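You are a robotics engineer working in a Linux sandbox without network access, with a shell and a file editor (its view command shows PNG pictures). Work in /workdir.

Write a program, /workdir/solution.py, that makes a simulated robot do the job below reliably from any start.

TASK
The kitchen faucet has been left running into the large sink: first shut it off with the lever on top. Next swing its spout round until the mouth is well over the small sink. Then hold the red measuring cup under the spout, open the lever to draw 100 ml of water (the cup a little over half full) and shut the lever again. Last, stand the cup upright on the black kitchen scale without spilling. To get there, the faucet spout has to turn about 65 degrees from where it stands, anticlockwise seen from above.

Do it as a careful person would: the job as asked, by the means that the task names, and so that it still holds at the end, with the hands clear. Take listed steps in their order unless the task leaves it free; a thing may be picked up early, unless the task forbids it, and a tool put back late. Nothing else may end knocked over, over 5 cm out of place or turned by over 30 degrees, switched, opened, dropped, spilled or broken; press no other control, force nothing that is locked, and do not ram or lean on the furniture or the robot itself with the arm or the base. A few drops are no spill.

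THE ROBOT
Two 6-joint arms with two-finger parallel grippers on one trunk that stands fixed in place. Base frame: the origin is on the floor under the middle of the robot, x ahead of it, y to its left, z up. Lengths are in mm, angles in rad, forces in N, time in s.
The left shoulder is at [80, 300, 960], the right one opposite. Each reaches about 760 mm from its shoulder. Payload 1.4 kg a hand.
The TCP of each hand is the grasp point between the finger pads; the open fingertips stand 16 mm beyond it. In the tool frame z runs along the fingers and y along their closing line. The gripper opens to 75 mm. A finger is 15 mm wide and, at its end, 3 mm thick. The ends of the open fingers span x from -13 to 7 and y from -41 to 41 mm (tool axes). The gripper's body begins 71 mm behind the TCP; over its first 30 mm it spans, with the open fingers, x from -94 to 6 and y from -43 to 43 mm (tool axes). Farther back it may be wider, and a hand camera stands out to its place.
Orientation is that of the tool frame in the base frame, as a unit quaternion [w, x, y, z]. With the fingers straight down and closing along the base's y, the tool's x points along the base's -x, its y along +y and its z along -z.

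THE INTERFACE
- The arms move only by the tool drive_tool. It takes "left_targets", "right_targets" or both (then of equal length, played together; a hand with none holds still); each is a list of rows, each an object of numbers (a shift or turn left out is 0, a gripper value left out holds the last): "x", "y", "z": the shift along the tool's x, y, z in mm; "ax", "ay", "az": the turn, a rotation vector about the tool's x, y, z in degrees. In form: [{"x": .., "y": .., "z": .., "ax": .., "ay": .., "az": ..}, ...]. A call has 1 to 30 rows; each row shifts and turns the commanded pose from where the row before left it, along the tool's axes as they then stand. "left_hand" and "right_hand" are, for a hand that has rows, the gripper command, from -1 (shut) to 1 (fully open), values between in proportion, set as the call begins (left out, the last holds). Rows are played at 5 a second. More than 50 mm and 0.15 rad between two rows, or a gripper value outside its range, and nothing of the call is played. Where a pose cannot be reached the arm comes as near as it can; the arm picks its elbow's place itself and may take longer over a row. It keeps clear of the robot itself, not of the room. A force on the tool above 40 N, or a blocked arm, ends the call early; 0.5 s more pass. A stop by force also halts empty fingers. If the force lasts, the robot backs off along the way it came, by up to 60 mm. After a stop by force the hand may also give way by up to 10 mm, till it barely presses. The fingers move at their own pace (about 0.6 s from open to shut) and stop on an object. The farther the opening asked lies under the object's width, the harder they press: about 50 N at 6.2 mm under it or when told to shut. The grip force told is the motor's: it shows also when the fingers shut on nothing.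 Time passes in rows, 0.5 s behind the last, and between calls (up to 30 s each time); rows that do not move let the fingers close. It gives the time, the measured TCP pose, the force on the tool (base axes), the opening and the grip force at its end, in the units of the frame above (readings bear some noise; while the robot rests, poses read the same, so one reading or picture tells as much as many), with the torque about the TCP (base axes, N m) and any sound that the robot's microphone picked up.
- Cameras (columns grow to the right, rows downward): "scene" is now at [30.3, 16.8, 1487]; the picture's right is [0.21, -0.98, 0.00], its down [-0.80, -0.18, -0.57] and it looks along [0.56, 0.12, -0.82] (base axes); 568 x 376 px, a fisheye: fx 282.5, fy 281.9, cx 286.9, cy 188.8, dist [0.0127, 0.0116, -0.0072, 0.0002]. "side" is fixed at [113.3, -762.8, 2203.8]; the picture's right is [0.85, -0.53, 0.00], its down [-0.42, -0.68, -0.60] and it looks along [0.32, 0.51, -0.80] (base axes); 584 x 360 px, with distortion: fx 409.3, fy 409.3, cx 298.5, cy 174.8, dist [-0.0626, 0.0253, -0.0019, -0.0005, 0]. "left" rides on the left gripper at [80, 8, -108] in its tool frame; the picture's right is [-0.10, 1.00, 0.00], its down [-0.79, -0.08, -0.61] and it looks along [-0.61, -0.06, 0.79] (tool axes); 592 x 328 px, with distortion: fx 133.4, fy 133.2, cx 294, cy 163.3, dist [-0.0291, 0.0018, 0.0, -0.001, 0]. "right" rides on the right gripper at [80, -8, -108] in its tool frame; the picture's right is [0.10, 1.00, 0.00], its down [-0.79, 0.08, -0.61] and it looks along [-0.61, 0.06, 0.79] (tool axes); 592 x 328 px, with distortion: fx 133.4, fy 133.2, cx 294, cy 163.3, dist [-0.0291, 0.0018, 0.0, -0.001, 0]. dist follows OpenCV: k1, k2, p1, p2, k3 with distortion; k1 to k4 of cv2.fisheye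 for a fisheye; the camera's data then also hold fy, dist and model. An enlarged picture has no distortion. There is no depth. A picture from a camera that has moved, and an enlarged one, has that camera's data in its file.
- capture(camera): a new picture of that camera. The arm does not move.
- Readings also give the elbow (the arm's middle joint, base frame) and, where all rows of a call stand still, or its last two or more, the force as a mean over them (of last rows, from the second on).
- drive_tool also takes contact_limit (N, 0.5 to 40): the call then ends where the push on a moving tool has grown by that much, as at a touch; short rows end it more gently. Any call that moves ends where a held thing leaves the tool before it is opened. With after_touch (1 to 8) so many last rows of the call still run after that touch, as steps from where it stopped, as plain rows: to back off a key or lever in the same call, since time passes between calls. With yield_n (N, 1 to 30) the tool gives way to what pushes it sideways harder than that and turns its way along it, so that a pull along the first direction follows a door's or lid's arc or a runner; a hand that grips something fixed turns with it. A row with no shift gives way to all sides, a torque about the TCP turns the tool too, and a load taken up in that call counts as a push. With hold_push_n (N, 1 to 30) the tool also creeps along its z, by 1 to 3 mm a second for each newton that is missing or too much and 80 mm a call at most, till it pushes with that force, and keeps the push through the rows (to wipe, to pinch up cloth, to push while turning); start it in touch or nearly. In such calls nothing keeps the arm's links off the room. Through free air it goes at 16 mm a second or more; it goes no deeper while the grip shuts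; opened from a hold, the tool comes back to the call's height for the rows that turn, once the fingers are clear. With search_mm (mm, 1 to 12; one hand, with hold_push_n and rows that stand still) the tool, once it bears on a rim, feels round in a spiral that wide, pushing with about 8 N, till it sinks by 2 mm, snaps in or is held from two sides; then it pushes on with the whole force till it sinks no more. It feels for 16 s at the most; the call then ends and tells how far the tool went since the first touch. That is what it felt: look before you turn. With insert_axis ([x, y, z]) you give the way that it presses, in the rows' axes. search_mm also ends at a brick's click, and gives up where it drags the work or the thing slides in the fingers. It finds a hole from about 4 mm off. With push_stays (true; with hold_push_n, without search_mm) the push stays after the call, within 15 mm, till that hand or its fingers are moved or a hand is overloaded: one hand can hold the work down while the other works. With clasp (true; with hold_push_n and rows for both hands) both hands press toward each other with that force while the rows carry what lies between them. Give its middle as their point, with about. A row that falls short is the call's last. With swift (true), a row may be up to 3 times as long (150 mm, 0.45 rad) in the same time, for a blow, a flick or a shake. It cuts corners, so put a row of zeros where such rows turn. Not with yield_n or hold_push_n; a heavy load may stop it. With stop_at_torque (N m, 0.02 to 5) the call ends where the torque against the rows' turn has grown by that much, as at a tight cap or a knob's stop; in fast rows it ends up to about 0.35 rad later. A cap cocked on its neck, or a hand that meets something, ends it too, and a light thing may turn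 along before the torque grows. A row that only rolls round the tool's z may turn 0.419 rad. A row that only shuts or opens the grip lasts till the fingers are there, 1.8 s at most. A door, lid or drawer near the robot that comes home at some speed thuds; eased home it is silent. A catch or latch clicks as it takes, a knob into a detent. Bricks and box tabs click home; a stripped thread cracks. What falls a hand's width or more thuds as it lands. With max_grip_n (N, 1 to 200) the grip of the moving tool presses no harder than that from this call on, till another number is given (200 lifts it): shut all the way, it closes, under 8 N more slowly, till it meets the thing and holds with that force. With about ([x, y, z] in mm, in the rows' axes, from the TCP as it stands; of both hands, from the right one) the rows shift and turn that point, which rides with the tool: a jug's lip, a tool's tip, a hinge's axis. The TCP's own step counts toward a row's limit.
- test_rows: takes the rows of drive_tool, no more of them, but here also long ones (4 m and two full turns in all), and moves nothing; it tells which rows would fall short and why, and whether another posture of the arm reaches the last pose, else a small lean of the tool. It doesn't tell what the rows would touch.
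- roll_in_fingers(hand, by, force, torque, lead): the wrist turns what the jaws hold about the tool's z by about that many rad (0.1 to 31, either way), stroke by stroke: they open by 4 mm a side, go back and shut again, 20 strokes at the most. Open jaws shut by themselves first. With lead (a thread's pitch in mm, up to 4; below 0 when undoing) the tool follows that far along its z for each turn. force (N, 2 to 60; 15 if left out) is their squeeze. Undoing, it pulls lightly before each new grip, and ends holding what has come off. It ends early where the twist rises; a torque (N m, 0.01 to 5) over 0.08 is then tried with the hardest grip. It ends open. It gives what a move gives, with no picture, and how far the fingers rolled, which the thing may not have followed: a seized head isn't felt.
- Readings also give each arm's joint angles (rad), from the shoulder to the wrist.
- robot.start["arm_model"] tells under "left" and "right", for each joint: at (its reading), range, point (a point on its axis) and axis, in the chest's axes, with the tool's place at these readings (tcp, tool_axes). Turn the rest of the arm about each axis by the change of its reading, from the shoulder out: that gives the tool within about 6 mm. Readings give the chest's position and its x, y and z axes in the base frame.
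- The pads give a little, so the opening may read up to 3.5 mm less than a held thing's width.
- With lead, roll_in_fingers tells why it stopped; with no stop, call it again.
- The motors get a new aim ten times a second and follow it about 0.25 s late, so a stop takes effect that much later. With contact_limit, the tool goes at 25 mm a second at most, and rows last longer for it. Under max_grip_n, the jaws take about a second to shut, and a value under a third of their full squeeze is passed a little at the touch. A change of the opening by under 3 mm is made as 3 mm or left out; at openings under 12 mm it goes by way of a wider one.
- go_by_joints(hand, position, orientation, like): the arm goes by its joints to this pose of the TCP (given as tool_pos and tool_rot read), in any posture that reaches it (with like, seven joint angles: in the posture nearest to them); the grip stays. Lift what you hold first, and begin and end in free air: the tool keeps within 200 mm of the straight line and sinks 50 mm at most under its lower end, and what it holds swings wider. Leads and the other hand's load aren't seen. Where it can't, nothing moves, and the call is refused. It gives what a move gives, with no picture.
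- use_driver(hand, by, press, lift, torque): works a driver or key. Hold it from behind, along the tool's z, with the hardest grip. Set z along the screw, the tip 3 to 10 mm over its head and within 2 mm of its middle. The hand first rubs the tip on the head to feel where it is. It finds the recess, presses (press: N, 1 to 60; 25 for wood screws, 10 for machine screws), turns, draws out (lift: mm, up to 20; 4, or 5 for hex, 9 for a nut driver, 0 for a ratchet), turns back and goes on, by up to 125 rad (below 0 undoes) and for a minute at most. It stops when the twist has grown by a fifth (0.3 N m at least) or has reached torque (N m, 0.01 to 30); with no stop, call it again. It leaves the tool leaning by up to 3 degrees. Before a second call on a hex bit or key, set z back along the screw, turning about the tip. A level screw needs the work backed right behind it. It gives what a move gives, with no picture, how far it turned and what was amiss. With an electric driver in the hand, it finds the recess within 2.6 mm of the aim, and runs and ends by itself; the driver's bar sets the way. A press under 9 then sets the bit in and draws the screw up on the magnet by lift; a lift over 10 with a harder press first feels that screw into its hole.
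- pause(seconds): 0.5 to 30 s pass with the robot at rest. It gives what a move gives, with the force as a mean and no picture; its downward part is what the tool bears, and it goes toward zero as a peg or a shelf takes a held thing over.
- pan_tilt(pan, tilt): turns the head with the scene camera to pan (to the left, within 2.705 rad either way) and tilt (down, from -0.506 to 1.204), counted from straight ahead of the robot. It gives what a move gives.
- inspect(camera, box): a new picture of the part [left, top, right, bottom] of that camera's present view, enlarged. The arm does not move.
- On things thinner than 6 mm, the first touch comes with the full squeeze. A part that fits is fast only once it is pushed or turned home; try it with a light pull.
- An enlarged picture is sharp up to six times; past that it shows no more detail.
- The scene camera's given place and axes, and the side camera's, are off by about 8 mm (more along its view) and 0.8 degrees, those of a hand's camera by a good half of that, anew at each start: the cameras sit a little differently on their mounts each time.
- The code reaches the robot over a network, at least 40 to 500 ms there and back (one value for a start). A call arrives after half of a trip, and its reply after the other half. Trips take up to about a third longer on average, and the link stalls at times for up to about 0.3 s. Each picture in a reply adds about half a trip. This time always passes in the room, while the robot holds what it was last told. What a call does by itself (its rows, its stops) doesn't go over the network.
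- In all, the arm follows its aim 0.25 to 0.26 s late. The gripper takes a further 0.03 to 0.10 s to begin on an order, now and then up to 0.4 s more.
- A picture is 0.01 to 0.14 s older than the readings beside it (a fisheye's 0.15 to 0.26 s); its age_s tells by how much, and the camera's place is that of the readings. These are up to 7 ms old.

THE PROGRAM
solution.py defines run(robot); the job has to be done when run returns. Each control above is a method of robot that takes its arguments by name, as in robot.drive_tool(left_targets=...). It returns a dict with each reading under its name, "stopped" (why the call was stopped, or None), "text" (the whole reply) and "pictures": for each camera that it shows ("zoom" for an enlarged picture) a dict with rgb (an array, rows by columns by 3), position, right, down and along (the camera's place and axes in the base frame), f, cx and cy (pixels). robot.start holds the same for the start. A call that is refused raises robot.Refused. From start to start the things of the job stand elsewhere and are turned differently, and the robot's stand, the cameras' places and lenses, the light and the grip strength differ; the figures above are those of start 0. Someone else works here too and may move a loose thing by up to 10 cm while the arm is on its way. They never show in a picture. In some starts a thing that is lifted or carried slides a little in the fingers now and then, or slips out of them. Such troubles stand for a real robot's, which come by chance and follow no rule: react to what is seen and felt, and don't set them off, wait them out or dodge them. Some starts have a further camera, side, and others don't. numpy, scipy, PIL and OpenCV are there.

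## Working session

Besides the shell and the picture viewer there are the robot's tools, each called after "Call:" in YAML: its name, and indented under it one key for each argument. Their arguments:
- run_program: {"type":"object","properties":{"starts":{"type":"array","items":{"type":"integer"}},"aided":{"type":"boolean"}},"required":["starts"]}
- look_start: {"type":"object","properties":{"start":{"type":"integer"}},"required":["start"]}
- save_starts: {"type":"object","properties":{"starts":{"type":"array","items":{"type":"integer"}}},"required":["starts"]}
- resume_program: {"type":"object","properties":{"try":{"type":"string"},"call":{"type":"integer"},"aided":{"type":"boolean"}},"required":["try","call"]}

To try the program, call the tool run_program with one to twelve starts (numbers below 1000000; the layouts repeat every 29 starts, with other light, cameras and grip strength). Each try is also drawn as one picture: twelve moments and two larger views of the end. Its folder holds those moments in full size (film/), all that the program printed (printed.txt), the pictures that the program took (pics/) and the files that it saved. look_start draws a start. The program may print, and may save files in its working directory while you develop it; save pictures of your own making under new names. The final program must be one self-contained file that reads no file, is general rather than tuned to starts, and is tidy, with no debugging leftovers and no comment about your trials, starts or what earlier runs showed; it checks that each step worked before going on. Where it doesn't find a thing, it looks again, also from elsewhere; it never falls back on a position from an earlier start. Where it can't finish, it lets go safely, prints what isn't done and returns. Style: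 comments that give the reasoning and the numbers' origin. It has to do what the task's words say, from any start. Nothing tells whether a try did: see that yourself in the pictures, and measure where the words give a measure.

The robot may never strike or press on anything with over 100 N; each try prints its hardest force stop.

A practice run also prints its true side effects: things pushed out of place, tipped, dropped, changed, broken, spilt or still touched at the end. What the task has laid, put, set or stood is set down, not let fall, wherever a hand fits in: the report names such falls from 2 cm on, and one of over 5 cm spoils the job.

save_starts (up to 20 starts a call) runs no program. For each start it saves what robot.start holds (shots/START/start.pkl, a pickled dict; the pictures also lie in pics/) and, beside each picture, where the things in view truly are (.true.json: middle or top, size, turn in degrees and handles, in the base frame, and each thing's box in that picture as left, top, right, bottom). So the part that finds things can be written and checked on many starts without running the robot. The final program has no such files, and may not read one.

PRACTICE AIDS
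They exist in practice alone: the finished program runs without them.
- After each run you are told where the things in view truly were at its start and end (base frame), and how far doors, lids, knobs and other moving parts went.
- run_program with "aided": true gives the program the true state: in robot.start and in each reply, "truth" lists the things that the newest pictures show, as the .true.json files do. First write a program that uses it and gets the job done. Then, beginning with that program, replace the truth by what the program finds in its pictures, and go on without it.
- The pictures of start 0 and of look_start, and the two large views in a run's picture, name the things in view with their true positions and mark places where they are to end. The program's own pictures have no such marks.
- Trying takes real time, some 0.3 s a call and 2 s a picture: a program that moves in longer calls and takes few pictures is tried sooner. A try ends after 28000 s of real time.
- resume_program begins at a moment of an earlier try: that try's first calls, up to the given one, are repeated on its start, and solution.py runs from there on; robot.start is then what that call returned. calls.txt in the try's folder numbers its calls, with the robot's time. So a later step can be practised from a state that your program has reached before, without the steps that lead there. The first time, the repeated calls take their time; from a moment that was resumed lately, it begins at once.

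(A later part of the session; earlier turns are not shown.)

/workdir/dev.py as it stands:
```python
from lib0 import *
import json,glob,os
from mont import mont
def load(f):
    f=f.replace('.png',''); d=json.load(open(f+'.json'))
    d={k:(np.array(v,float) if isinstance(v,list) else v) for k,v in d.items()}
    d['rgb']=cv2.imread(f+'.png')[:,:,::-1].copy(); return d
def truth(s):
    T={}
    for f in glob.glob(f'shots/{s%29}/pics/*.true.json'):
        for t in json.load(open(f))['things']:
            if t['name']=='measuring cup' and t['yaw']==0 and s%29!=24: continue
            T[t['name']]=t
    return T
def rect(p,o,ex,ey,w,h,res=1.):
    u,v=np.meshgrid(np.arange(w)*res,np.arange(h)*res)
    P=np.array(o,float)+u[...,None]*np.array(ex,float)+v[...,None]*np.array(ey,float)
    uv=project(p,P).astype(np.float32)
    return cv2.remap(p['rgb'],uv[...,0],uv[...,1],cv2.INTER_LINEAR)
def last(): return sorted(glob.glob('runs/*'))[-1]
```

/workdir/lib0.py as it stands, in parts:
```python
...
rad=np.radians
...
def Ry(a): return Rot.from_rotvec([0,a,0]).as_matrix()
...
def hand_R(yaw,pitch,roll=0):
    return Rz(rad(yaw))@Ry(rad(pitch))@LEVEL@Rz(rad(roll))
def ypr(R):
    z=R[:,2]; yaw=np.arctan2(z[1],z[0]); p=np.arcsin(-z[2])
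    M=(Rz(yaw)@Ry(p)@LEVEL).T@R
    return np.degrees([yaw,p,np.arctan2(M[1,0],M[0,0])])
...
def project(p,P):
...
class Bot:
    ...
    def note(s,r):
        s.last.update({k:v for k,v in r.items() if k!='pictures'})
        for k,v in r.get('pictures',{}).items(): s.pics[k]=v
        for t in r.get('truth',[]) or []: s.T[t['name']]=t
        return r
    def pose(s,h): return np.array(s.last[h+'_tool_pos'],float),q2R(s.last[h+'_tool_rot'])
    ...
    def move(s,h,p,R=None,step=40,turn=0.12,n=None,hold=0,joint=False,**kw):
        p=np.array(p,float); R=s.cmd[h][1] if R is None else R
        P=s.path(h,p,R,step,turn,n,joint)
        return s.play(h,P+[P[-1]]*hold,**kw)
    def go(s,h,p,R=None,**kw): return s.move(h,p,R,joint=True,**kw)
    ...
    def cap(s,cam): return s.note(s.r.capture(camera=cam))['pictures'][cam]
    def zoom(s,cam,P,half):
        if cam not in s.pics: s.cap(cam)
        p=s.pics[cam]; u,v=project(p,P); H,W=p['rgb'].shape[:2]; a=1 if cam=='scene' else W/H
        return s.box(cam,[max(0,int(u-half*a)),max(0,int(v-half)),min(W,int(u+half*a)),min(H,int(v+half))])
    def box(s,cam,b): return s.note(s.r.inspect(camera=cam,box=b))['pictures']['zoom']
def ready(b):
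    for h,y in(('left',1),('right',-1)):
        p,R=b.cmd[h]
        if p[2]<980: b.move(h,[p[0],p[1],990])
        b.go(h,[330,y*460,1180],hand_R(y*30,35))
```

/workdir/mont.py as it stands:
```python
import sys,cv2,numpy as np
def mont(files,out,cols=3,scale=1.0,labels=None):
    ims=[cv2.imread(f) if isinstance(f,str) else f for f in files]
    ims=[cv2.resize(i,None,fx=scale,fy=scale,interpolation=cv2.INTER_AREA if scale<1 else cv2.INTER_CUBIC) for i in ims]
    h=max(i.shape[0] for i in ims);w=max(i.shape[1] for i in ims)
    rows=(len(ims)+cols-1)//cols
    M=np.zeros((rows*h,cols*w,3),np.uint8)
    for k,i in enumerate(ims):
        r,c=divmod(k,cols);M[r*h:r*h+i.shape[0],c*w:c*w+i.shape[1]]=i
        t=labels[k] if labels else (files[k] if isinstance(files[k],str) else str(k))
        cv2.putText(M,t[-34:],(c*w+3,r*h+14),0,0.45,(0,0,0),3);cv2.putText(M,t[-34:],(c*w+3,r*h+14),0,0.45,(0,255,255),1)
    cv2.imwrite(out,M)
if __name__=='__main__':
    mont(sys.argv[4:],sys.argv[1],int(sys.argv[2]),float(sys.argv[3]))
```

Call:
run_program:
  starts: [24,53,7,2]
  aided: true

```text
start 24: the program ran to its end; ended at 37 s after 30 calls; force stops 0; side effects: none; picture: runs/006_start24/film.png
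truly, at the start (base frame, mm): faucet lever middle [739.0, 0.0, 1071.0], turned to 20.0 degrees (shut 0.0, open 32.0); faucet spout middle [643.0, 41.0, 1029.0], turned to -22.0 degrees (shut -22.0, open 62.0); measuring cup middle [394.0, -547.0, 949.0], turned 29.0 degrees; kitchen scale pan top [583.0, -630.0, 928.0], turned -90.0 degrees; sponge middle [735.0, 360.0, 925.0]; sink stopper middle [755.0, -300.0, 924.0], turned 0.0 degrees; kitchen scale middle [565.0, -630.0, 919.0], turned -90.0 degrees; kitchen scale tare button middle [479.0, -685.0, 929.0], slid to -0.0 (shut 0.0, open 2.0); measuring cup middle [765.0, -500.0, 949.0], turned 0.0 degrees; sponge drawer middle [492.0, -665.0, 675.0], slid to 0.0 (shut 0.0, open 390.0)
truly, at the end (base frame, mm): faucet lever middle [739.0, 0.0, 1071.0], turned to 20.0 degrees (shut 0.0, open 32.0); faucet spout middle [643.0, 41.0, 1029.0], turned to -22.0 degrees (shut -22.0, open 62.0); measuring cup middle [394.0, -547.0, 949.0], turned 29.0 degrees; kitchen scale pan top [583.0, -630.0, 928.0], turned -90.0 degrees; sink stopper middle [755.0, -300.0, 924.0], turned 0.0 degrees
truly, parts that move: faucet lever turns from 0 (shut) to 32 (open) degrees: 20 at the start, 20 to 20 on the way, 20 at the end; faucet spout turns from -22 (shut) to 62 (open) degrees: -22 at the start, -22 to -22 on the way, -22 at the end; kitchen scale tare button slides from 0 (shut) to 2 (open) mm: -0 at the start, -0 to -0 on the way, -0 at the end; sponge drawer slides from 0 (shut) to 390 (open) mm: 0 at the start, 0 to 0 on the way, 0 at the end; blind vane twenty turns from 0 (shut) to 70 (open) degrees: 0 at the start, 0 to 0 on the way, 0 at the end; blind vane nineteen turns from 0 (shut) to 70 (open) degrees: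 0 at the start, 0 to 0 on the way, 0 at the end; blind vane twenty-one turns from 0 (shut) to 70 (open) degrees: 0 at the start, 0 to 0 on the way, 0 at the end
1.2 left cmd [398.4 302.4 990. ] [44.9 89.5 45.1] err [-0.6  1.1 -3.6] [98.2 -0.1 98. ] F [-1.4, -0.8, -2.6] g 75.0 0.1 slack 66
4.1 left cmd [ 330.  460. 1180.] [30. 35.  0.] err [ 0.2 -0.2 -1.1] [0.1 0.2 0.2] F [1.9, -1.6, 1.5] g 75.0 0.1 slack 104
5.4 right cmd [ 397.8 -300.4  990. ] [-52.9  89.4 -53.4] err [-0.1 -0.6 -5.7] [-88.3  -0.2 -88.2] F [-2.8, 0.1, -3.2] g 75.0 0.1 slack 66
8.2 right cmd [ 330. -460. 1180.] [-30.  35.  -0.] err [-0.1  1.  -1.1] [ 0.   0.4 -0.1] F [2.6, -2.6, 5.0] g 75.0 0.1 slack 104
15.6 left cmd [ 445.    0. 1180.] [ 0. 10.  0.] err [-2.8  3.4  3.5] [-0.3 -0.   0.5] F [-2.7, 5.5, -3.3] g 75.0 0.0 slack 93
20.0 left cmd [ 595.    0. 1145.] [  0.  -5. -90.] err [-3.1  1.4 -0.1] [-0.1  0.3  0.3] F [-4.6, 2.3, 0.1] g 75.0 0.1 slack 125
24.6 left cmd [ 445.    0. 1180.] [ 0. 10.  0.] err [ 0.8  1.6 -1.4] [-0.2  0.1 -0.3] F [2.2, -2.6, 1.3] g 75.0 0.0 slack 93
28.7 left cmd [ 330.  460. 1180.] [30. 35.  0.] err [2.5 0.2 2.9] [ 0.5 -0.8  0.2] F [1.6, -0.4, 1.5] g 75.0 0.1 slack 104
32.1 right cmd [ 595. -250. 1170.] [50. 10. -0.] err [-2.1 -2.8 -0.7] [-0.5  0.4  0.8] F [-6.1, 1.3, -3.6] g 75.0 0.0 slack 51
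STOP None ['right hand out of reach, approached as far as the arm canrow 3 (row 3: the arm is stretched; short by 36.0 mm and 0.105 rad)']
33.4 right cmd [ 715. -130. 1130.] [80. 10. -0.] err [-73.1 -74.7  27.6] [-18.8  -0.1  -0.1] F [-3.3, 0.1, -1.5] g 75.0 0.0 slack -108
35.9 right cmd [ 615.  -80. 1120.] [68. 10. -0.] err [-0.1  0.4 -9. ] [1.  0.5 0.6] F [7.1, 1.0, 0.9] g 75.0 0.2 slack 31

start 53: the program ran to its end; ended at 39 s after 30 calls; force stops 0; side effects: none; picture: runs/006_start53/film.png
truly, at the start (base frame, mm): faucet lever middle [739.0, 0.0, 1071.0], turned to 20.0 degrees (shut 0.0, open 32.0); faucet spout middle [643.0, 41.0, 1029.0], turned to -22.0 degrees (shut -22.0, open 62.0); measuring cup middle [394.0, -547.0, 949.0], turned 29.0 degrees; kitchen scale pan top [583.0, -630.0, 928.0], turned -90.0 degrees; sponge middle [735.0, 360.0, 925.0]; sink stopper middle [755.0, -300.0, 924.0], turned 0.0 degrees; kitchen scale middle [565.0, -630.0, 919.0], turned -90.0 degrees; kitchen scale tare button middle [479.0, -685.0, 929.0], slid to -0.0 (shut 0.0, open 2.0); measuring cup middle [765.0, -500.0, 949.0], turned 0.0 degrees; sponge drawer middle [492.0, -665.0, 675.0], slid to 0.0 (shut 0.0, open 390.0)
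truly, at the end (base frame, mm): faucet lever middle [739.0, 0.0, 1071.0], turned to 20.0 degrees (shut 0.0, open 32.0); faucet spout middle [643.0, 41.0, 1029.0], turned to -22.0 degrees (shut -22.0, open 62.0); measuring cup middle [394.0, -547.0, 949.0], turned 29.0 degrees; kitchen scale pan top [583.0, -630.0, 928.0], turned -90.0 degrees; sink stopper middle [755.0, -300.0, 924.0], turned 0.0 degrees
truly, parts that move: faucet lever turns from 0 (shut) to 32 (open) degrees: 20 at the start, 20 to 20 on the way, 20 at the end; faucet spout turns from -22 (shut) to 62 (open) degrees: -22 at the start, -22 to -22 on the way, -22 at the end; kitchen scale tare button slides from 0 (shut) to 2 (open) mm: -0 at the start, -0 to -0 on the way, -0 at the end; sponge drawer slides from 0 (shut) to 390 (open) mm: 0 at the start, 0 to 0 on the way, 0 at the end; blind vane twenty turns from 0 (shut) to 70 (open) degrees: 0 at the start, 0 to 0 on the way, 0 at the end; blind vane nineteen turns from 0 (shut) to 70 (open) degrees: 0 at the start, 0 to 0 on the way, 0 at the end; blind vane twenty-one turns from 0 (shut) to 70 (open) degrees: 0 at the start, 0 to 0 on the way, 0 at the end
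1.3 left cmd [398.8 298.  990. ] [-36.8  89.4 -37. ] err [-0.5 -0.3 -6. ] [-106.3    0.  -106.3] F [-0.2, 0.6, -2.6] g 74.9 0.2 slack 66
4.0 left cmd [ 330.  460. 1180.] [30. 35.  0.] err [ 0.  -0.9 -0.9] [0.2 0.4 0.2] F [-0.5, -0.4, -1.7] g 74.9 0.1 slack 104
5.5 right cmd [ 398.2 -298.7  990. ] [45.2 89.5 44.8] err [ 0.5 -0.4 -5.2] [90.  0. 90.] F [-3.1, -0.3, -2.6] g 74.9 0.1 slack 66
8.3 right cmd [ 330. -460. 1180.] [-30.  35.  -0.] err [1.  0.8 0.1] [-0.1  0.4 -0.2] F [1.1, -2.1, 6.4] g 74.9 0.2 slack 104
16.2 left cmd [ 445.    0. 1180.] [ 0. 10.  0.] err [-2.6  2.   0.4] [-0.1  0.1  0.6] F [-2.6, 5.8, -3.1] g 74.9 0.0 slack 93
21.0 left cmd [ 595.    0. 1145.] [  0.  -5. -90.] err [-3.1 -0.6 -0.6] [-0.   0.3  0.5] F [-5.9, 3.1, -0.2] g 74.9 0.0 slack 125
25.8 left cmd [ 445.    0. 1180.] [ 0. 10.  0.] err [ 1.3 -0.3 -4.8] [-0.1 -0.  -0.1] F [-0.3, 2.8, -3.6] g 74.9 0.1 slack 93
30.0 left cmd [ 330.  460. 1180.] [30. 35.  0.] err [2.6 1.2 1.7] [ 0.  -0.3 -0.3] F [1.3, -0.6, 0.1] g 74.9 0.1 slack 104
33.4 right cmd [ 595. -250. 1170.] [50. 10. -0.] err [-3.  -1.4 -1. ] [-0.8  0.5  0.5] F [-2.4, -0.4, -1.9] g 74.9 0.0 slack 51
STOP None ['right hand out of reach, approached as far as the arm canrow 3 (row 3: the arm is stretched; short by 35.0 mm and 0.105 rad)']
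34.9 right cmd [ 715. -130. 1130.] [80. 10. -0.] err [-72.4 -75.   27.2] [-18.8  -0.3  -0.2] F [-4.1, -0.5, -0.5] g 74.9 0.1 slack -108
37.6 right cmd [ 615.  -80. 1120.] [68. 10. -0.] err [-0.2  2.5 -9.9] [1.4 0.5 0.8] F [12.5, 0.3, 4.2] g 74.9 0.0 slack 31

start 7: the program ran to its end; ended at 30 s after 23 calls; force stops 0; side effects: none; picture: runs/006_start7/film.png
truly, at the start (base frame, mm): faucet lever middle [789.0, 200.0, 1071.0], turned to 20.0 degrees (shut 0.0, open 32.0); faucet spout middle [693.0, 241.0, 1029.0], turned to -22.0 degrees (shut -22.0, open 62.0); measuring cup middle [575.0, -289.0, 949.0], turned -178.0 degrees; kitchen scale pan top [568.0, -490.0, 928.0], turned -90.0 degrees; kitchen scale tare button middle [464.0, -545.0, 929.0], slid to -0.0 (shut 0.0, open 2.0); kitchen scale middle [550.0, -490.0, 919.0], turned -90.0 degrees
truly, at the end (base frame, mm): faucet lever middle [789.0, 200.0, 1071.0], turned to 20.0 degrees (shut 0.0, open 32.0); faucet spout middle [693.0, 241.0, 1029.0], turned to -22.0 degrees (shut -22.0, open 62.0); measuring cup middle [575.0, -289.0, 949.0], turned -178.0 degrees; kitchen scale pan top [568.0, -490.0, 928.0], turned -90.0 degrees; sink stopper middle [805.0, -100.0, 924.0], turned 0.0 degrees; measuring cup middle [750.0, -360.0, 949.0], turned 0.0 degrees
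truly, parts that move: faucet lever turns from 0 (shut) to 32 (open) degrees: 20 at the start, 20 to 20 on the way, 20 at the end; faucet spout turns from -22 (shut) to 62 (open) degrees: -22 at the start, -22 to -22 on the way, -22 at the end; kitchen scale tare button slides from 0 (shut) to 2 (open) mm: -0 at the start, -0 to -0 on the way, -0 at the end
2.7 left cmd [ 330.  460. 1180.] [30. 35.  0.] err [ 0.1  1.7 -2.5] [-0.1  0.9  0.4] F [2.6, 0.1, 5.8] g 75.0 0.0 slack 104
5.6 right cmd [ 330. -460. 1180.] [-30.  35.  -0.] err [-1.6 -0.7 -4.3] [-0.4  1.2 -0.6] F [0.1, -1.9, 1.7] g 75.0 0.0 slack 104
12.3 left cmd [ 495.  200. 1180.] [ 0. 10.  0.] err [-2.7  0.5  5.2] [-0.2 -0.3  0.2] F [0.2, 0.8, 2.5] g 75.0 0.0 slack 149
17.2 left cmd [ 645.  200. 1145.] [  0.  -5. -90.] err [-6.3  0.6 17.3] [ 0.1 -2.2  0.5] F [-8.5, 0.6, 1.4] g 74.9 0.1 slack 148
22.2 left cmd [ 495.  200. 1180.] [ 0. 10.  0.] err [ 2.5  0.6 -5.6] [-0.1  0.6 -0.3] F [0.2, -0.7, -3.1] g 75.0 0.0 slack 149
24.9 left cmd [ 330.  460. 1180.] [30. 35.  0.] err [ 0.2  0.4 -3.4] [ 0.1  0.  -0.2] F [-2.2, -1.2, -6.2] g 75.0 0.1 slack 104
28.7 right cmd [ 545.  -50. 1140.] [35. 10. -0.] err [-0.6 -1.3  1.9] [-0.4 -0.2  0.1] F [-0.6, -0.2, 0.7] g 75.0 0.1 slack 117

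start 2: the program ran to its end; ended at 31 s after 25 calls; force stops 0; side effects: none; picture: runs/006_start2/film.png
truly, at the start (base frame, mm): faucet lever middle [839.0, 250.0, 1071.0], turned to 20.0 degrees (shut 0.0, open 32.0); faucet spout middle [743.0, 291.0, 1029.0], turned to -22.0 degrees (shut -22.0, open 62.0); measuring cup middle [517.0, -234.0, 949.0], turned -97.0 degrees; kitchen scale pan top [576.0, -380.0, 928.0], turned -90.0 degrees; kitchen scale tare button middle [472.0, -435.0, 929.0], slid to -0.0 (shut 0.0, open 2.0); kitchen scale middle [558.0, -380.0, 919.0], turned -90.0 degrees; sponge drawer middle [592.0, -415.0, 675.0], slid to 0.0 (shut 0.0, open 390.0)
truly, at the end (base frame, mm): faucet lever middle [839.0, 250.0, 1071.0], turned to 20.0 degrees (shut 0.0, open 32.0); faucet spout middle [743.0, 291.0, 1029.0], turned to -22.0 degrees (shut -22.0, open 62.0); measuring cup middle [517.0, -234.0, 949.0], turned -97.0 degrees; kitchen scale pan top [576.0, -380.0, 928.0], turned -90.0 degrees; sink stopper middle [855.0, -50.0, 924.0], turned 0.0 degrees; measuring cup middle [758.0, -250.0, 949.0], turned 0.0 degrees; kitchen scale middle [558.0, -380.0, 919.0], turned -90.0 degrees
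truly, parts that move: faucet lever turns from 0 (shut) to 32 (open) degrees: 20 at the start, 20 to 20 on the way, 20 at the end; faucet spout turns from -22 (shut) to 62 (open) degrees: -22 at the start, -22 to -22 on the way, -22 at the end; kitchen scale tare button slides from 0 (shut) to 2 (open) mm: -0 at the start, -0 to -0 on the way, -0 at the end; sponge drawer slides from 0 (shut) to 390 (open) mm: 0 at the start, 0 to 0 on the way, 0 at the end
1.2 left cmd [306.3 301.3 990. ] [26.6 89.7 26.6] err [-2.3  0.2 -5. ] [142.1  -0.3 142.1] F [-2.3, 0.7, -3.5] g 75.0 0.0 slack 135
4.0 left cmd [ 330.  460. 1180.] [30. 35.  0.] err [ 0.1 -0.5 -5.8] [0.  1.3 0. ] F [3.0, 1.3, 2.9] g 75.0 0.0 slack 104
5.3 right cmd [ 306.2 -302.1  990. ] [-56.3  89.6 -56.3] err [-1.3  0.4 -5.7] [-97.1  -0.4 -97.2] F [-0.4, -0.4, -3.4] g 75.0 0.2 slack 135
8.1 right cmd [ 330. -460. 1180.] [-30.  35.  -0.] err [ 0.  -0.2 -4.1] [-0.1  0.9 -0.2] F [-0.8, 1.4, -4.6] g 75.0 0.1 slack 104
13.9 left cmd [ 545.  250. 1180.] [ 0. 10.  0.] err [-0.2  1.9  4.4] [-0.3 -0.3  0.1] F [-0.9, 0.2, 2.7] g 75.0 0.0 slack 129
18.4 left cmd [ 695.  250. 1145.] [  0.  -5. -90.] err [-3.9  1.5  9.3] [-0.3 -0.8  0.5] F [-9.6, -0.3, -0.9] g 75.0 0.1 slack 106
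22.8 left cmd [ 545.  250. 1180.] [ 0. 10.  0.] err [2.6 0.8 0.6] [-0.2 -0.4 -0.5] F [3.1, -0.8, 0.6] g 75.0 0.0 slack 129
25.4 left cmd [ 330.  460. 1180.] [30. 35.  0.] err [ 1.1  3.2 -2.4] [ 0.2  0.1 -0.1] F [-1.7, -1.9, -6.2] g 75.0 0.0 slack 104
29.8 right cmd [ 595.    0. 1140.] [35. 10. -0.] err [-3.3 -2.7 -0.5] [-0.4  0.6  0.2] F [-8.4, -5.1, -4.1] g 75.0 0.0 slack 65
```

```bash
cd /workdir; sed -i "s/t\['yaw'\]==0 and s%29!=24/t['yaw']==0/" dev.py; ls runs/006_start24/pics/*.png | xargs -n1 basename | tr '\n' ' '; R=runs/006_start24/pics; python3 mont.py v/a.png 3 1 $R/{014_zoom,015_zoom,018_zoom,019_zoom,025_zoom,026_zoom,028_right,029_zoom,030_zoom}.png
```

```text
000_left.png 000_right.png 000_scene.png 000_side.png 007_scene.png 008_zoom.png 009_zoom.png 010_zoom.png 011_zoom.png 012_zoom.png 015_left.png 016_zoom.png 017_zoom.png 019_left.png 020_zoom.png 021_zoom.png 028_right.png 029_zoom.png 031_zoom.png 033_right.png 034_zoom.png 035_zoom.png [ WARN:0@0.010] global loadsave.cpp:275 findDecoder imread_('runs/006_start24/pics/014_zoom.png'): can't open/read file: check file path/integrity
[ WARN:0@0.010] global loadsave.cpp:275 findDecoder imread_('runs/006_start24/pics/015_zoom.png'): can't open/read file: check file path/integrity
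[ WARN:0@0.010] global loadsave.cpp:275 findDecoder imread_('runs/006_start24/pics/018_zoom.png'): can't open/read file: check file path/integrity
[ WARN:0@0.010] global loadsave.cpp:275 findDecoder imread_('runs/006_start24/pics/019_zoom.png'): can't open/read file: check file path/integrity
[ WARN:0@0.010] global loadsave.cpp:275 findDecoder imread_('runs/006_start24/pics/025_zoom.png'): can't open/read file: check file path/integrity
[ WARN:0@0.010] global loadsave.cpp:275 findDecoder imread_('runs/006_start24/pics/026_zoom.png'): can't open/read file: check file path/integrity
[ WARN:0@0.023] global loadsave.cpp:275 findDecoder imread_('runs/006_start24/pics/030_zoom.png'): can't open/read file: check file path/integrity
Traceback (most recent call last):
  File "/workdir/mont.py", line 14, in <module>
    mont(sys.argv[4:],sys.argv[1],int(sys.argv[2]),float(sys.argv[3]))
    ~~~~^^^^^^^^^^^^^^^^^^^^^^^^^^^^^^^^^^^^^^^^^^^^^^^^^^^^^^^^^^^^^^
  File "/workdir/mont.py", line 4, in mont
    ims=[cv2.resize(i,None,fx=scale,fy=scale,interpolation=cv2.INTER_AREA if scale<1 else cv2.INTER_CUBIC) for i in ims]
         ~~~~~~~~~~^^^^^^^^^^^^^^^^^^^^^^^^^^^^^^^^^^^^^^^^^^^^^^^^^^^^^^^^^^^^^^^^^^^^^^^^^^^^^^^^^^^^^^^
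cv2.error: OpenCV(4.12.0) /io/opencv/modules/imgproc/src/resize.cpp:4208: error: (-215:Assertion failed) !ssize.empty() in function 'resize'
```

View /workdir/v/a.png

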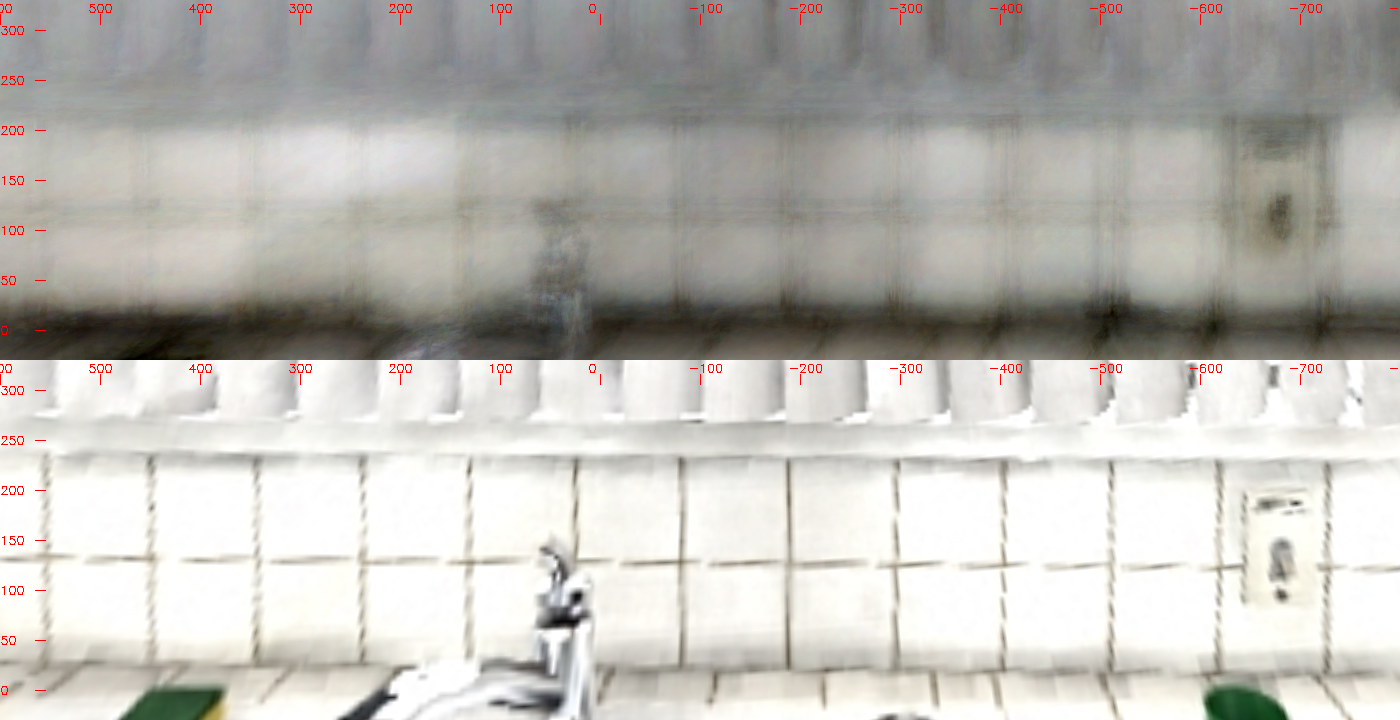

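```bash
cd /workdir; R=runs/006_start24/pics; python3 mont.py v/a.png 3 1 $R/{016_zoom,020_zoom,021_zoom,029_zoom,034_zoom,035_zoom}.png
```

```text
(no output)
```

View /workdir/v/a.png

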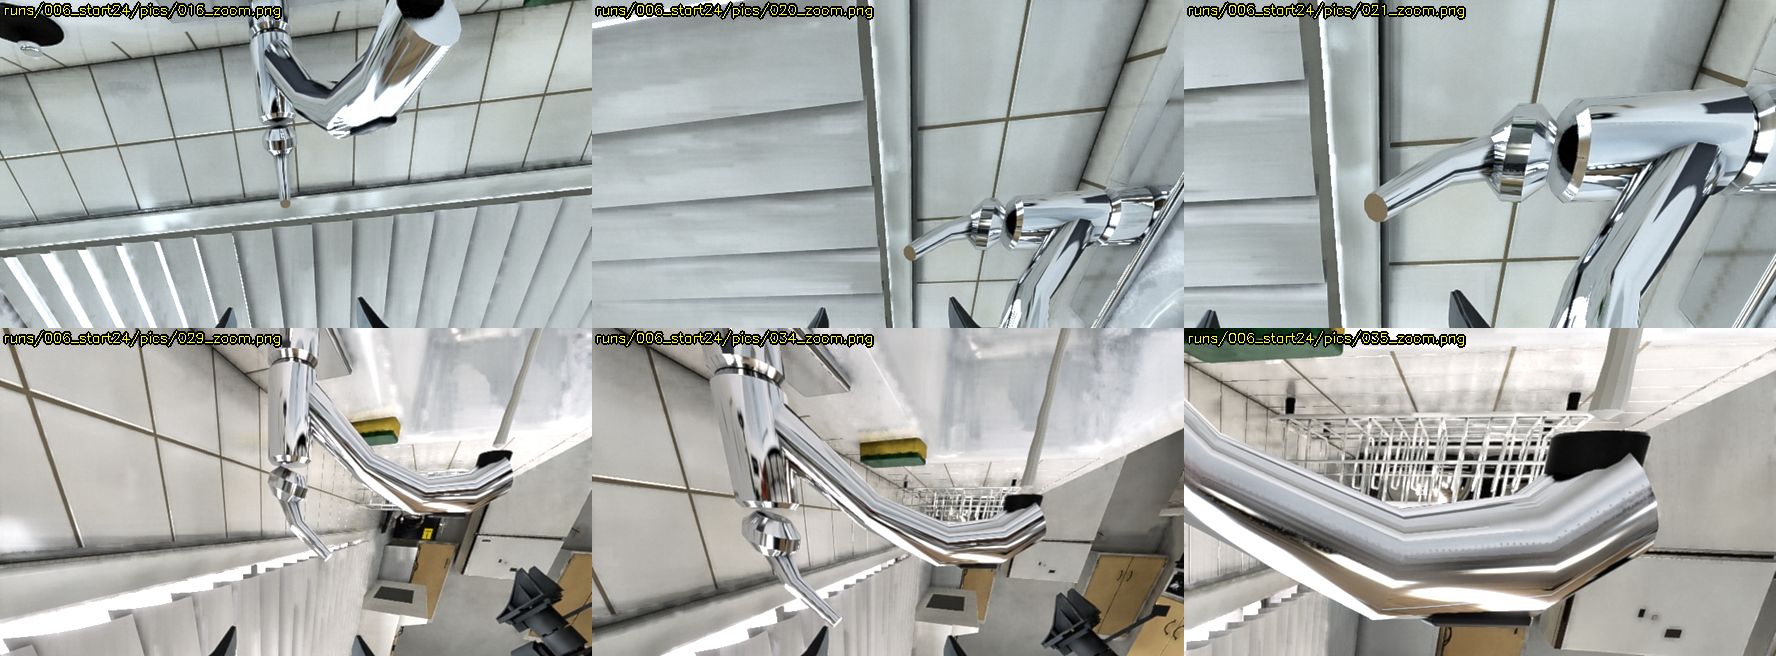

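```bash
cd /workdir; cat > tiles.py <<'E'
from dev import *
from scipy.optimize import least_squares
G0=np.array([126.,107.8,25,110,-503,20,107.8])   # wall x, pitch, wall y0, wall z1, counter y0, counter x0, counter pitch
def joints(G):
    wx,pt,wy,wz,cy,cx,cp=G; X=[];T=[]
    for k in range(-8,6):
        for z in np.r_[20:100:12,125:205:12]: X.append([wx,wy+pt*k,z]);T.append([0,0,1])
        for d in (18,36,54,72,90): X.append([wx,wy+pt*k+d,wz]);T.append([0,1,0])
    for k in range(-4,7):
        y=cy+cp*k
        for x in (np.r_[-390:115:18] if k<=0 else (85,100,112)): X.append([x,y,0]);T.append([1,0,0])
    for k in range(-3,1):
        for y in np.r_[-900:-400:18]: X.append([cx+cp*k,y,0]);T.append([0,1,0])
    return np.array(X,float),np.array(T,float)
def moved(p,d):
    q=dict(p); R=Rot.from_rotvec(d[:3]).as_matrix()
    for k in('right','down','along'): q[k]=R@p[k]
    q['position']=p['position']+d[3:6]; return q
def gray(p): return np.log(cv2.cvtColor(p['rgb'],cv2.COLOR_RGB2GRAY).astype(np.float32)+12)
def profiles(p,X,T,reach):
    d=X-p['position']; dep=d@p['along']; ok=dep>0.35*np.linalg.norm(d,axis=1)
    uv=project(p,X); H,W=p['rgb'].shape[:2]
    ok&=(uv[:,0]>4)&(uv[:,0]<W-5)&(uv[:,1]>4)&(uv[:,1]<H-5)
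    i=np.nonzero(ok)[0]; uv=uv[i]; t=project(p,X[i]+T[i])-uv; t/=np.linalg.norm(t,axis=1)[:,None]; n=t[:,::-1]*[1,-1]
    w=np.maximum(1.6,3.0*p['f']/dep[i]); s=np.arange(-reach,reach+.01,.5); g=gray(p)
    def at(o):
        a=0
        for e in(-2,-1,0,1,2):
            q=(uv[:,None]+(s[None]+o[:,None])[...,None]*n[:,None]+e*t[:,None]).astype(np.float32)
            a=a+cv2.remap(g,q[...,0],q[...,1],cv2.INTER_LINEAR,borderMode=cv2.BORDER_REPLICATE)
        return a/5
    c=(at(0*w)*2+at(.3*w)+at(-.3*w))/4; l,r=at(-w),at(w)
    return i,uv,n,s,np.minimum(l,r)-c,(l+r)/2-c
def jac(p,X,n):
    uv=project(p,X); E=np.diag([1e-4]*3+[.05]*3)
    return np.stack([((project(moved(p,e),X)-uv)*n).sum(1)/e.sum() for e in E],1)
def coarse(p,X,T,ang):
    reach=int(p['f']*ang*1.6)+2
    i,uv,n,s,R,_=profiles(p,X,T,reach); J=jac(p,X[i],n)[:,:3]
    R=np.clip(R,0,.12); st=ang/10
    R=cv2.dilate(R,np.ones((1,2*int(p['f']*st*1.2)+1),np.uint8))
    g=np.arange(-10,11)*st; D=np.stack(np.meshgrid(g,g,g),-1).reshape(-1,3)
    k=np.clip(np.rint((D@J.T+reach)*2).astype(int),0,len(s)-1)
    sc=R[np.arange(len(i))[None],k].sum(1)
    return moved(p,np.r_[D[sc.argmax()],0,0,0])
def measure(p,X,T,reach):
    i,uv,n,s,R,S=profiles(p,X,T,reach)
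    k=np.clip(R.argmax(1),2,len(s)-3); a=np.arange(len(i))
    k=k+np.argmax(np.stack([S[a,k-1],S[a,k],S[a,k+1]]),0)-1
    y0,y1,y2=S[a,k-1],S[a,k],S[a,k+1]; off=s[k]+.5*np.clip((y0-y2)/(2*(y0-2*y1+y2)-1e-9),-1,1)
    ok=(R.max(1)>.035)&(np.abs(off)<reach-1)
    return i[ok],(uv+off[:,None]*n)[ok],n[ok]
def localise(ps,X,T,ang,sig=(.06,12)):
    q=coarse(ps[0],X,T,ang)
    A=lambda p:np.stack([p['right'],p['down'],p['along']],1)
    d=np.r_[Rot.from_matrix(A(q)@np.linalg.inv(A(ps[0]))).as_rotvec(),0,0,0]
    for reach in(.045,.03,.015,.01):
        M=[measure(moved(p,d),X,T,max(3,int(reach*p['f']))) for p in ps]
        f=lambda d:np.concatenate([((project(moved(p,d),X[i])-uv)*n).sum(1) for p,(i,uv,n) in zip(ps,M)]+[d[:3]/sig[0],d[3:]/sig[1]])
        r=least_squares(f,d,loss='cauchy',f_scale=max(.5,reach*ps[0]['f']/5),x_scale=[.003]*3+[1]*3); d=r.x
    return d,M,r.fun[:-6]
def groups(run):
    out={}
    for f in sorted(glob.glob(run+'/pics/*.png')):
        p=load(f); p['name']=f; out.setdefault(tuple(np.round(p['position']/1.5)),[]).append(p)
    return list(out.values())
if __name__=='__main__':
    G=G0.copy(); sets=[]
    for run in sorted(glob.glob('runs/006_*')):
        P=np.array(truth(int(run.split('start')[1]))['faucet spout']['pivot'])
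        for ps in groups(run):
            if len(ps)<2: continue
            for p in ps: p['position']=p['position']-P
            sets.append(ps)
    for it in range(3):
        X,T=joints(G); L=[localise(ps,X,T,.12 if ps[0]['f']<200 else .04) for ps in sets]
        sig=[(.05,8) if ps[0]['f']<200 else (.01,6) for ps in sets]
        def f(v):
            X,_=joints(v[:7]); o=[]
            for j,(ps,(d,M,_)) in enumerate(zip(sets,L)):
                d=v[7+6*j:13+6*j]
                o+=[((project(moved(p,d),X[i])-uv)*n).sum(1) for p,(i,uv,n) in zip(ps,M)]+[d[:3]/sig[j][0]*.4,d[3:]/sig[j][1]*.4]
            return np.concatenate(o)
        r=least_squares(f,np.r_[G,np.concatenate([l[0] for l in L])],loss='cauchy',f_scale=.7,x_scale=[1]*7+([.003]*3+[1]*3)*len(L),max_nfev=15); G=r.x[:7]
        print(np.round(G,2).tolist())
    for j,(ps,l) in enumerate(zip(sets,L)):
        d=r.x[7+6*j:13+6*j]; print(ps[0]['name'][9:],np.degrees(d[:3]),d[3:],len(l[2]),'inl %.2f'%(np.abs(l[2])<.7).mean())
    pickle.dump((G,[[moved(p,r.x[7+6*j:13+6*j]) for p in ps] for j,ps in enumerate(sets)]),open('cal.pkl','wb'))
E
time python3 tiles.py
```

```text
[128.1, 107.76, 27.81, 108.47, -500.11, 26.11, 107.71]
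[128.41, 107.85, 29.17, 108.56, -499.1, 26.35, 107.81]
[128.37, 107.85, 29.11, 108.55, -499.15, 26.32, 107.82]
start2/pics/000_side.png [0.2 0.2 0. ] [ 2.1 -2.6 -1.3] 798 inl 0.74
start2/pics/007_scene.png [-0.6 -0.2  0.3] [-0.9 -4.2  0.7] 1076 inl 0.91
start2/pics/014_left.png [-3.2  1.3 -0.6] [-1.   3.5 -3.5] 539 inl 0.96
start2/pics/019_left.png [-2.9  1.  -0.9] [ 0.7  3.7 -1.3] 148 inl 0.88
start2/pics/027_right.png [-1.8 -2.   0.4] [-0.5  1.6 -2.8] 392 inl 0.88
start24/pics/000_side.png [ 0.4 -0.2  0.1] [ 3.  -3.  -3.3] 933 inl 0.94
start24/pics/007_scene.png [-0.5 -0.1  0.1] [2.2 9.  9.3] 1053 inl 0.89
start24/pics/015_left.png [-0.5 -1.4  2.1] [-5.1 -6.5 -4.6] 533 inl 0.95
start24/pics/019_left.png [-1.1 -0.6  2.1] [-2.5 -9.4  3.9] 150 inl 0.89
start24/pics/028_right.png [2.6 2.5 2.3] [ -3.2 -15.   -6. ] 304 inl 0.92
start24/pics/033_right.png [ 1.5  3.8 -2.4] [-30.2   3.   -0. ] 133 inl 0.72
start53/pics/000_side.png [-0.  -0.3 -0.3] [ 3.7  0.2 -6.9] 778 inl 0.98
start53/pics/007_scene.png [ 0.   0.2 -0.3] [-7.1  6.9 15.1] 1066 inl 0.86
start53/pics/015_left.png [-0.2 -1.8  2. ] [ 1.5 -6.1  6.7] 512 inl 0.95
start53/pics/019_left.png [-0.9 -0.7  2.5] [2.2 3.3 3.1] 142 inl 0.90
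start53/pics/028_right.png [2.3 1.8 1.9] [-7.7 -2.   2.4] 272 inl 0.94
start53/pics/033_right.png [1.7 2.2 2.3] [-5.9 -3.7 -0.3] 138 inl 0.86
start7/pics/000_side.png [ 0.2 -0.7  0.2] [ 1.1 -0.2  4.1] 781 inl 0.96
start7/pics/005_scene.png [-0.1 -0.1 -0.8] [13.9  0.  -5.9] 1128 inl 0.91
start7/pics/013_left.png [-5.3  2.3 -0.7] [  1.1   1.6 -10. ] 513 inl 0.97
start7/pics/017_left.png [-5.2  1.8 -2.1] [4.2 6.5 0.5] 155 inl 0.86
start7/pics/025_right.png [ 1.2 -1.5 -1.5] [-1.3  7.2 -2.1] 413 inl 0.87
real	0m26.279s
user	0m36.936s
sys	0m0.669s
```

```bash
cd /workdir; cat >> dev.py <<'E'
def grid(im,u0,du,v0,dv,res,step=20):
    im=im[:,:,::-1].copy(); h,w=im.shape[:2]; o=im.copy()
    for u in range(-1000,1000,step):
        x=int(round((u-u0)/du/res))
        if 0<=x<w: cv2.line(o,(x,0),(x,h),(0,0,255) if u==0 else (255,120,0)); cv2.putText(im,str(u),(x-10,h-4),0,.35,(0,0,255)); cv2.putText(o,str(u),(x-10,h-4),0,.35,(0,0,255))
    for v in range(-1000,1500,step):
        y=int(round((v-v0)/dv/res))
        if 0<=y<h: cv2.line(o,(0,y),(w,y),(255,120,0)); cv2.putText(im,str(v),(0,y+3),0,.35,(0,0,255)); cv2.putText(o,str(v),(0,y+3),0,.35,(0,0,255))
    return cv2.addWeighted(im,.65,o,.35,0)
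E
python3 - <<'E'
from dev import *
G,S=pickle.load(open('cal.pkl','rb')); D={p['name'][9:]:p for ps in S for p in ps}
ims=[];lab=[]
for n in('start24/pics/031_zoom.png','start53/pics/031_zoom.png','start53/pics/034_zoom.png'):
    ims.append(grid(rect(D[n],[-90,0,240],[1,0,0],[0,0,-1],420,420,1/3),-90,1,240,-1,1/3));lab.append(n)
n='start7/pics/015_zoom.png';ims.append(grid(rect(D[n],[0,70,240],[0,-1,0],[0,0,-1],420,420,1/3),70,-1,240,-1,1/3));lab.append(n)
mont(ims,'v/a.png',4,1,lab); A=cv2.imread('v/a.png')
ims=[];lab=[];e=np.array([np.cos(rad(-22)),np.sin(rad(-22)),0])
for n in('start24/pics/029_zoom.png','start53/pics/034_zoom.png'):
    ims.append(grid(rect(D[n],-240*e+[0,0,200],e,[0,0,-1],840,600,1/3),-240,1,200,-1,1/3));lab.append(n)
mont(ims,'v/a.png',2,1,lab); cv2.imwrite('v/a.png',np.vstack([A,cv2.imread('v/a.png')]))
E
```

```text
(no output)
```

View /workdir/v/a.png

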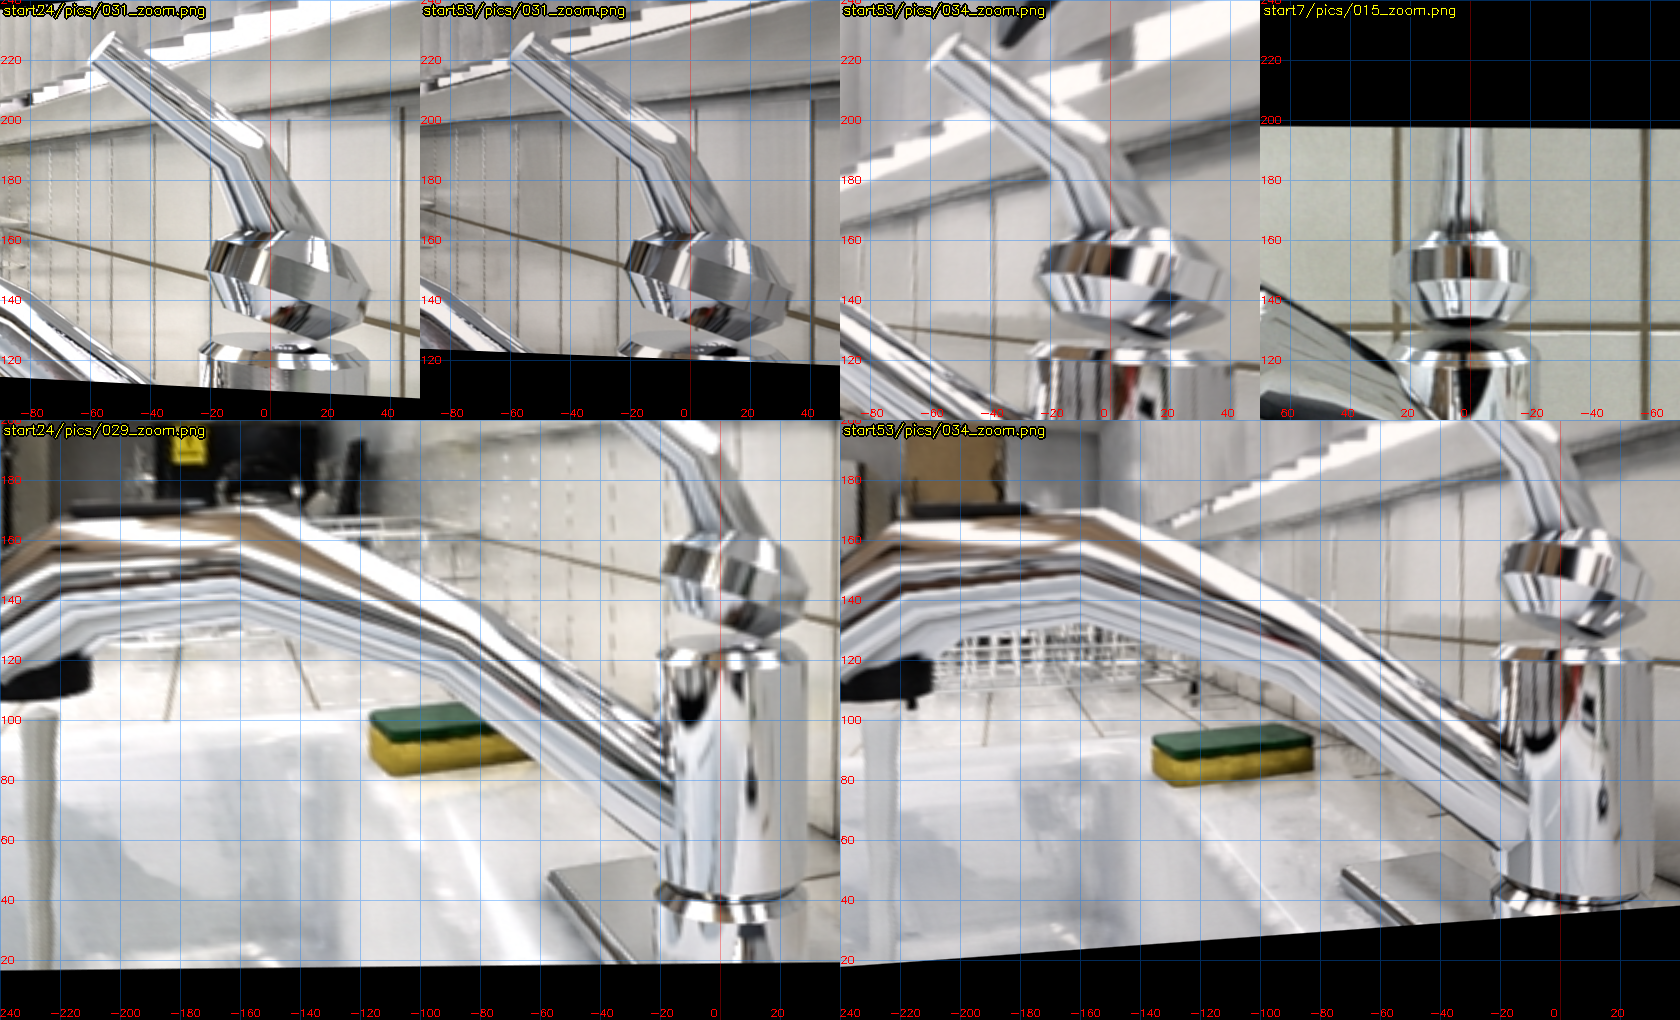

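```bash
cd /workdir
python3 - <<'E'
t=open('tiles.py').read()
t=t[t.index('from scipy.opt'):t.index('def groups')].replace('[126.,107.8,25,110,-503,20,107.8]','[124.,107.85,27,108.5,-501,22,107.85]')
open('lib1.py','w').write(t+'''
def fix(b,h,P,zoom=True):
    X,T=joints(G0); X=X+P; ps=[b.cap(h)]
    if zoom: H,W=ps[0]['rgb'].shape[:2]; ps.append(b.box(h,[W//4,0,3*W//4,H//2]))
    d,M,res=localise(ps,X,T,.12); p,R=b.pose(h); Q=Rot.from_rotvec(d[:3]).as_matrix(); c=ps[0]['position']
    pt=c+d[3:]+Q@(p-c); b.E[h]=(pt-p,R.T@Q@R)
    print('  fix',h,'true',pt-P,ypr(Q@R),'dp',pt-p,'n',len(res),'inl %.2f'%(np.abs(res)<.7).mean())
def true(b,h):
    p,R=b.pose(h); return p+b.E[h][0],R@b.E[h][1]
def reach(b,h,p,R,n=2,**kw):
    pr,Rr=p-b.E[h][0],R@b.E[h][1].T
    b.move(h,pr,Rr,**kw)
    for _ in range(n):
        e=pr-b.pose(h)[0]
        if np.linalg.norm(e)<1.5: break
        b.move(h,b.cmd[h][0]+e*.8,Rr,hold=1)
def lever_pt(a,s=0):
    v=np.array([-94.5+s*np.cos(rad(17.5)),0,55-s*np.sin(rad(17.5))]); return np.array([10,0,140])+Ry(rad(a))@v
''')
E
sed -i 's/s.T={}/s.T={}; s.E={h:(np.zeros(3),np.eye(3)) for h in("left","right")}/' lib0.py
cat > mk.sh <<'E'
#!/bin/bash
cat lib0.py lib1.py $1 > solution.py
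cat >> solution.py <<'X'
_run=run
def run(robot):
    _run(robot); print('\n'+' '*1700+'.')
X
E
cat > e3.py <<'E'
def run(robot):
    b=Bot(robot); ready(b)
    P=np.array(b.T['faucet spout']['pivot'])
    b.note(robot.pan_tilt(pan=float(np.arctan2(P[1]-150,P[0])),tilt=0.7))
    def ang(): 
        b.cap('left'); return b.T['faucet lever']['now'],b.T['faucet spout']['now']
    b.go('left',P+[-220,0,240],hand_R(0,-5),grip=0.3)
    fix(b,'left',P)
    reach(b,'left',P+lever_pt(20,8)+[-45,0,0],hand_R(0,-5)); fix(b,'left',P)
    reach(b,'left',P+lever_pt(20,10),hand_R(0,-5)); fix(b,'left',P); print(lever_pt(20,10))
    b.zoom('side',P+[-60,0,200],25)
    b.move('left',b.cmd['left'][0],hold=3,grip=-1); fix(b,'left',P); print(b.T['faucet lever']['now'])
    p0,R0=b.cmd['left']
    for a in (16,12,8,4,0,-4,-8,-12,-16):
        b.move('left',p0+lever_pt(a,10)-lever_pt(20,10),R0@Ry(rad(max(a,0)-20)*.5),n=2)
        fix(b,'left',P,False); print(a,'lever',b.T['faucet lever']['now'],lever_pt(b.T['faucet lever']['now'],10))
        if a in(8,4,0,-4,-8): b.zoom('side',P+[-150,50,120],50)
        if b.T['faucet lever']['now']<=0: break
    for a in (0,4,8,12,16,20,10,0,-8,-12):
        b.move('left',p0+lever_pt(a,10)-lever_pt(20,10),R0@Ry(rad(max(a,0)-20)*.5),n=2)
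        fix(b,'left',P,False); print(a,'lever',b.T['faucet lever']['now'],lever_pt(b.T['faucet lever']['now'],10))
E
./mk.sh e3.py
```

```text
(no output)
```

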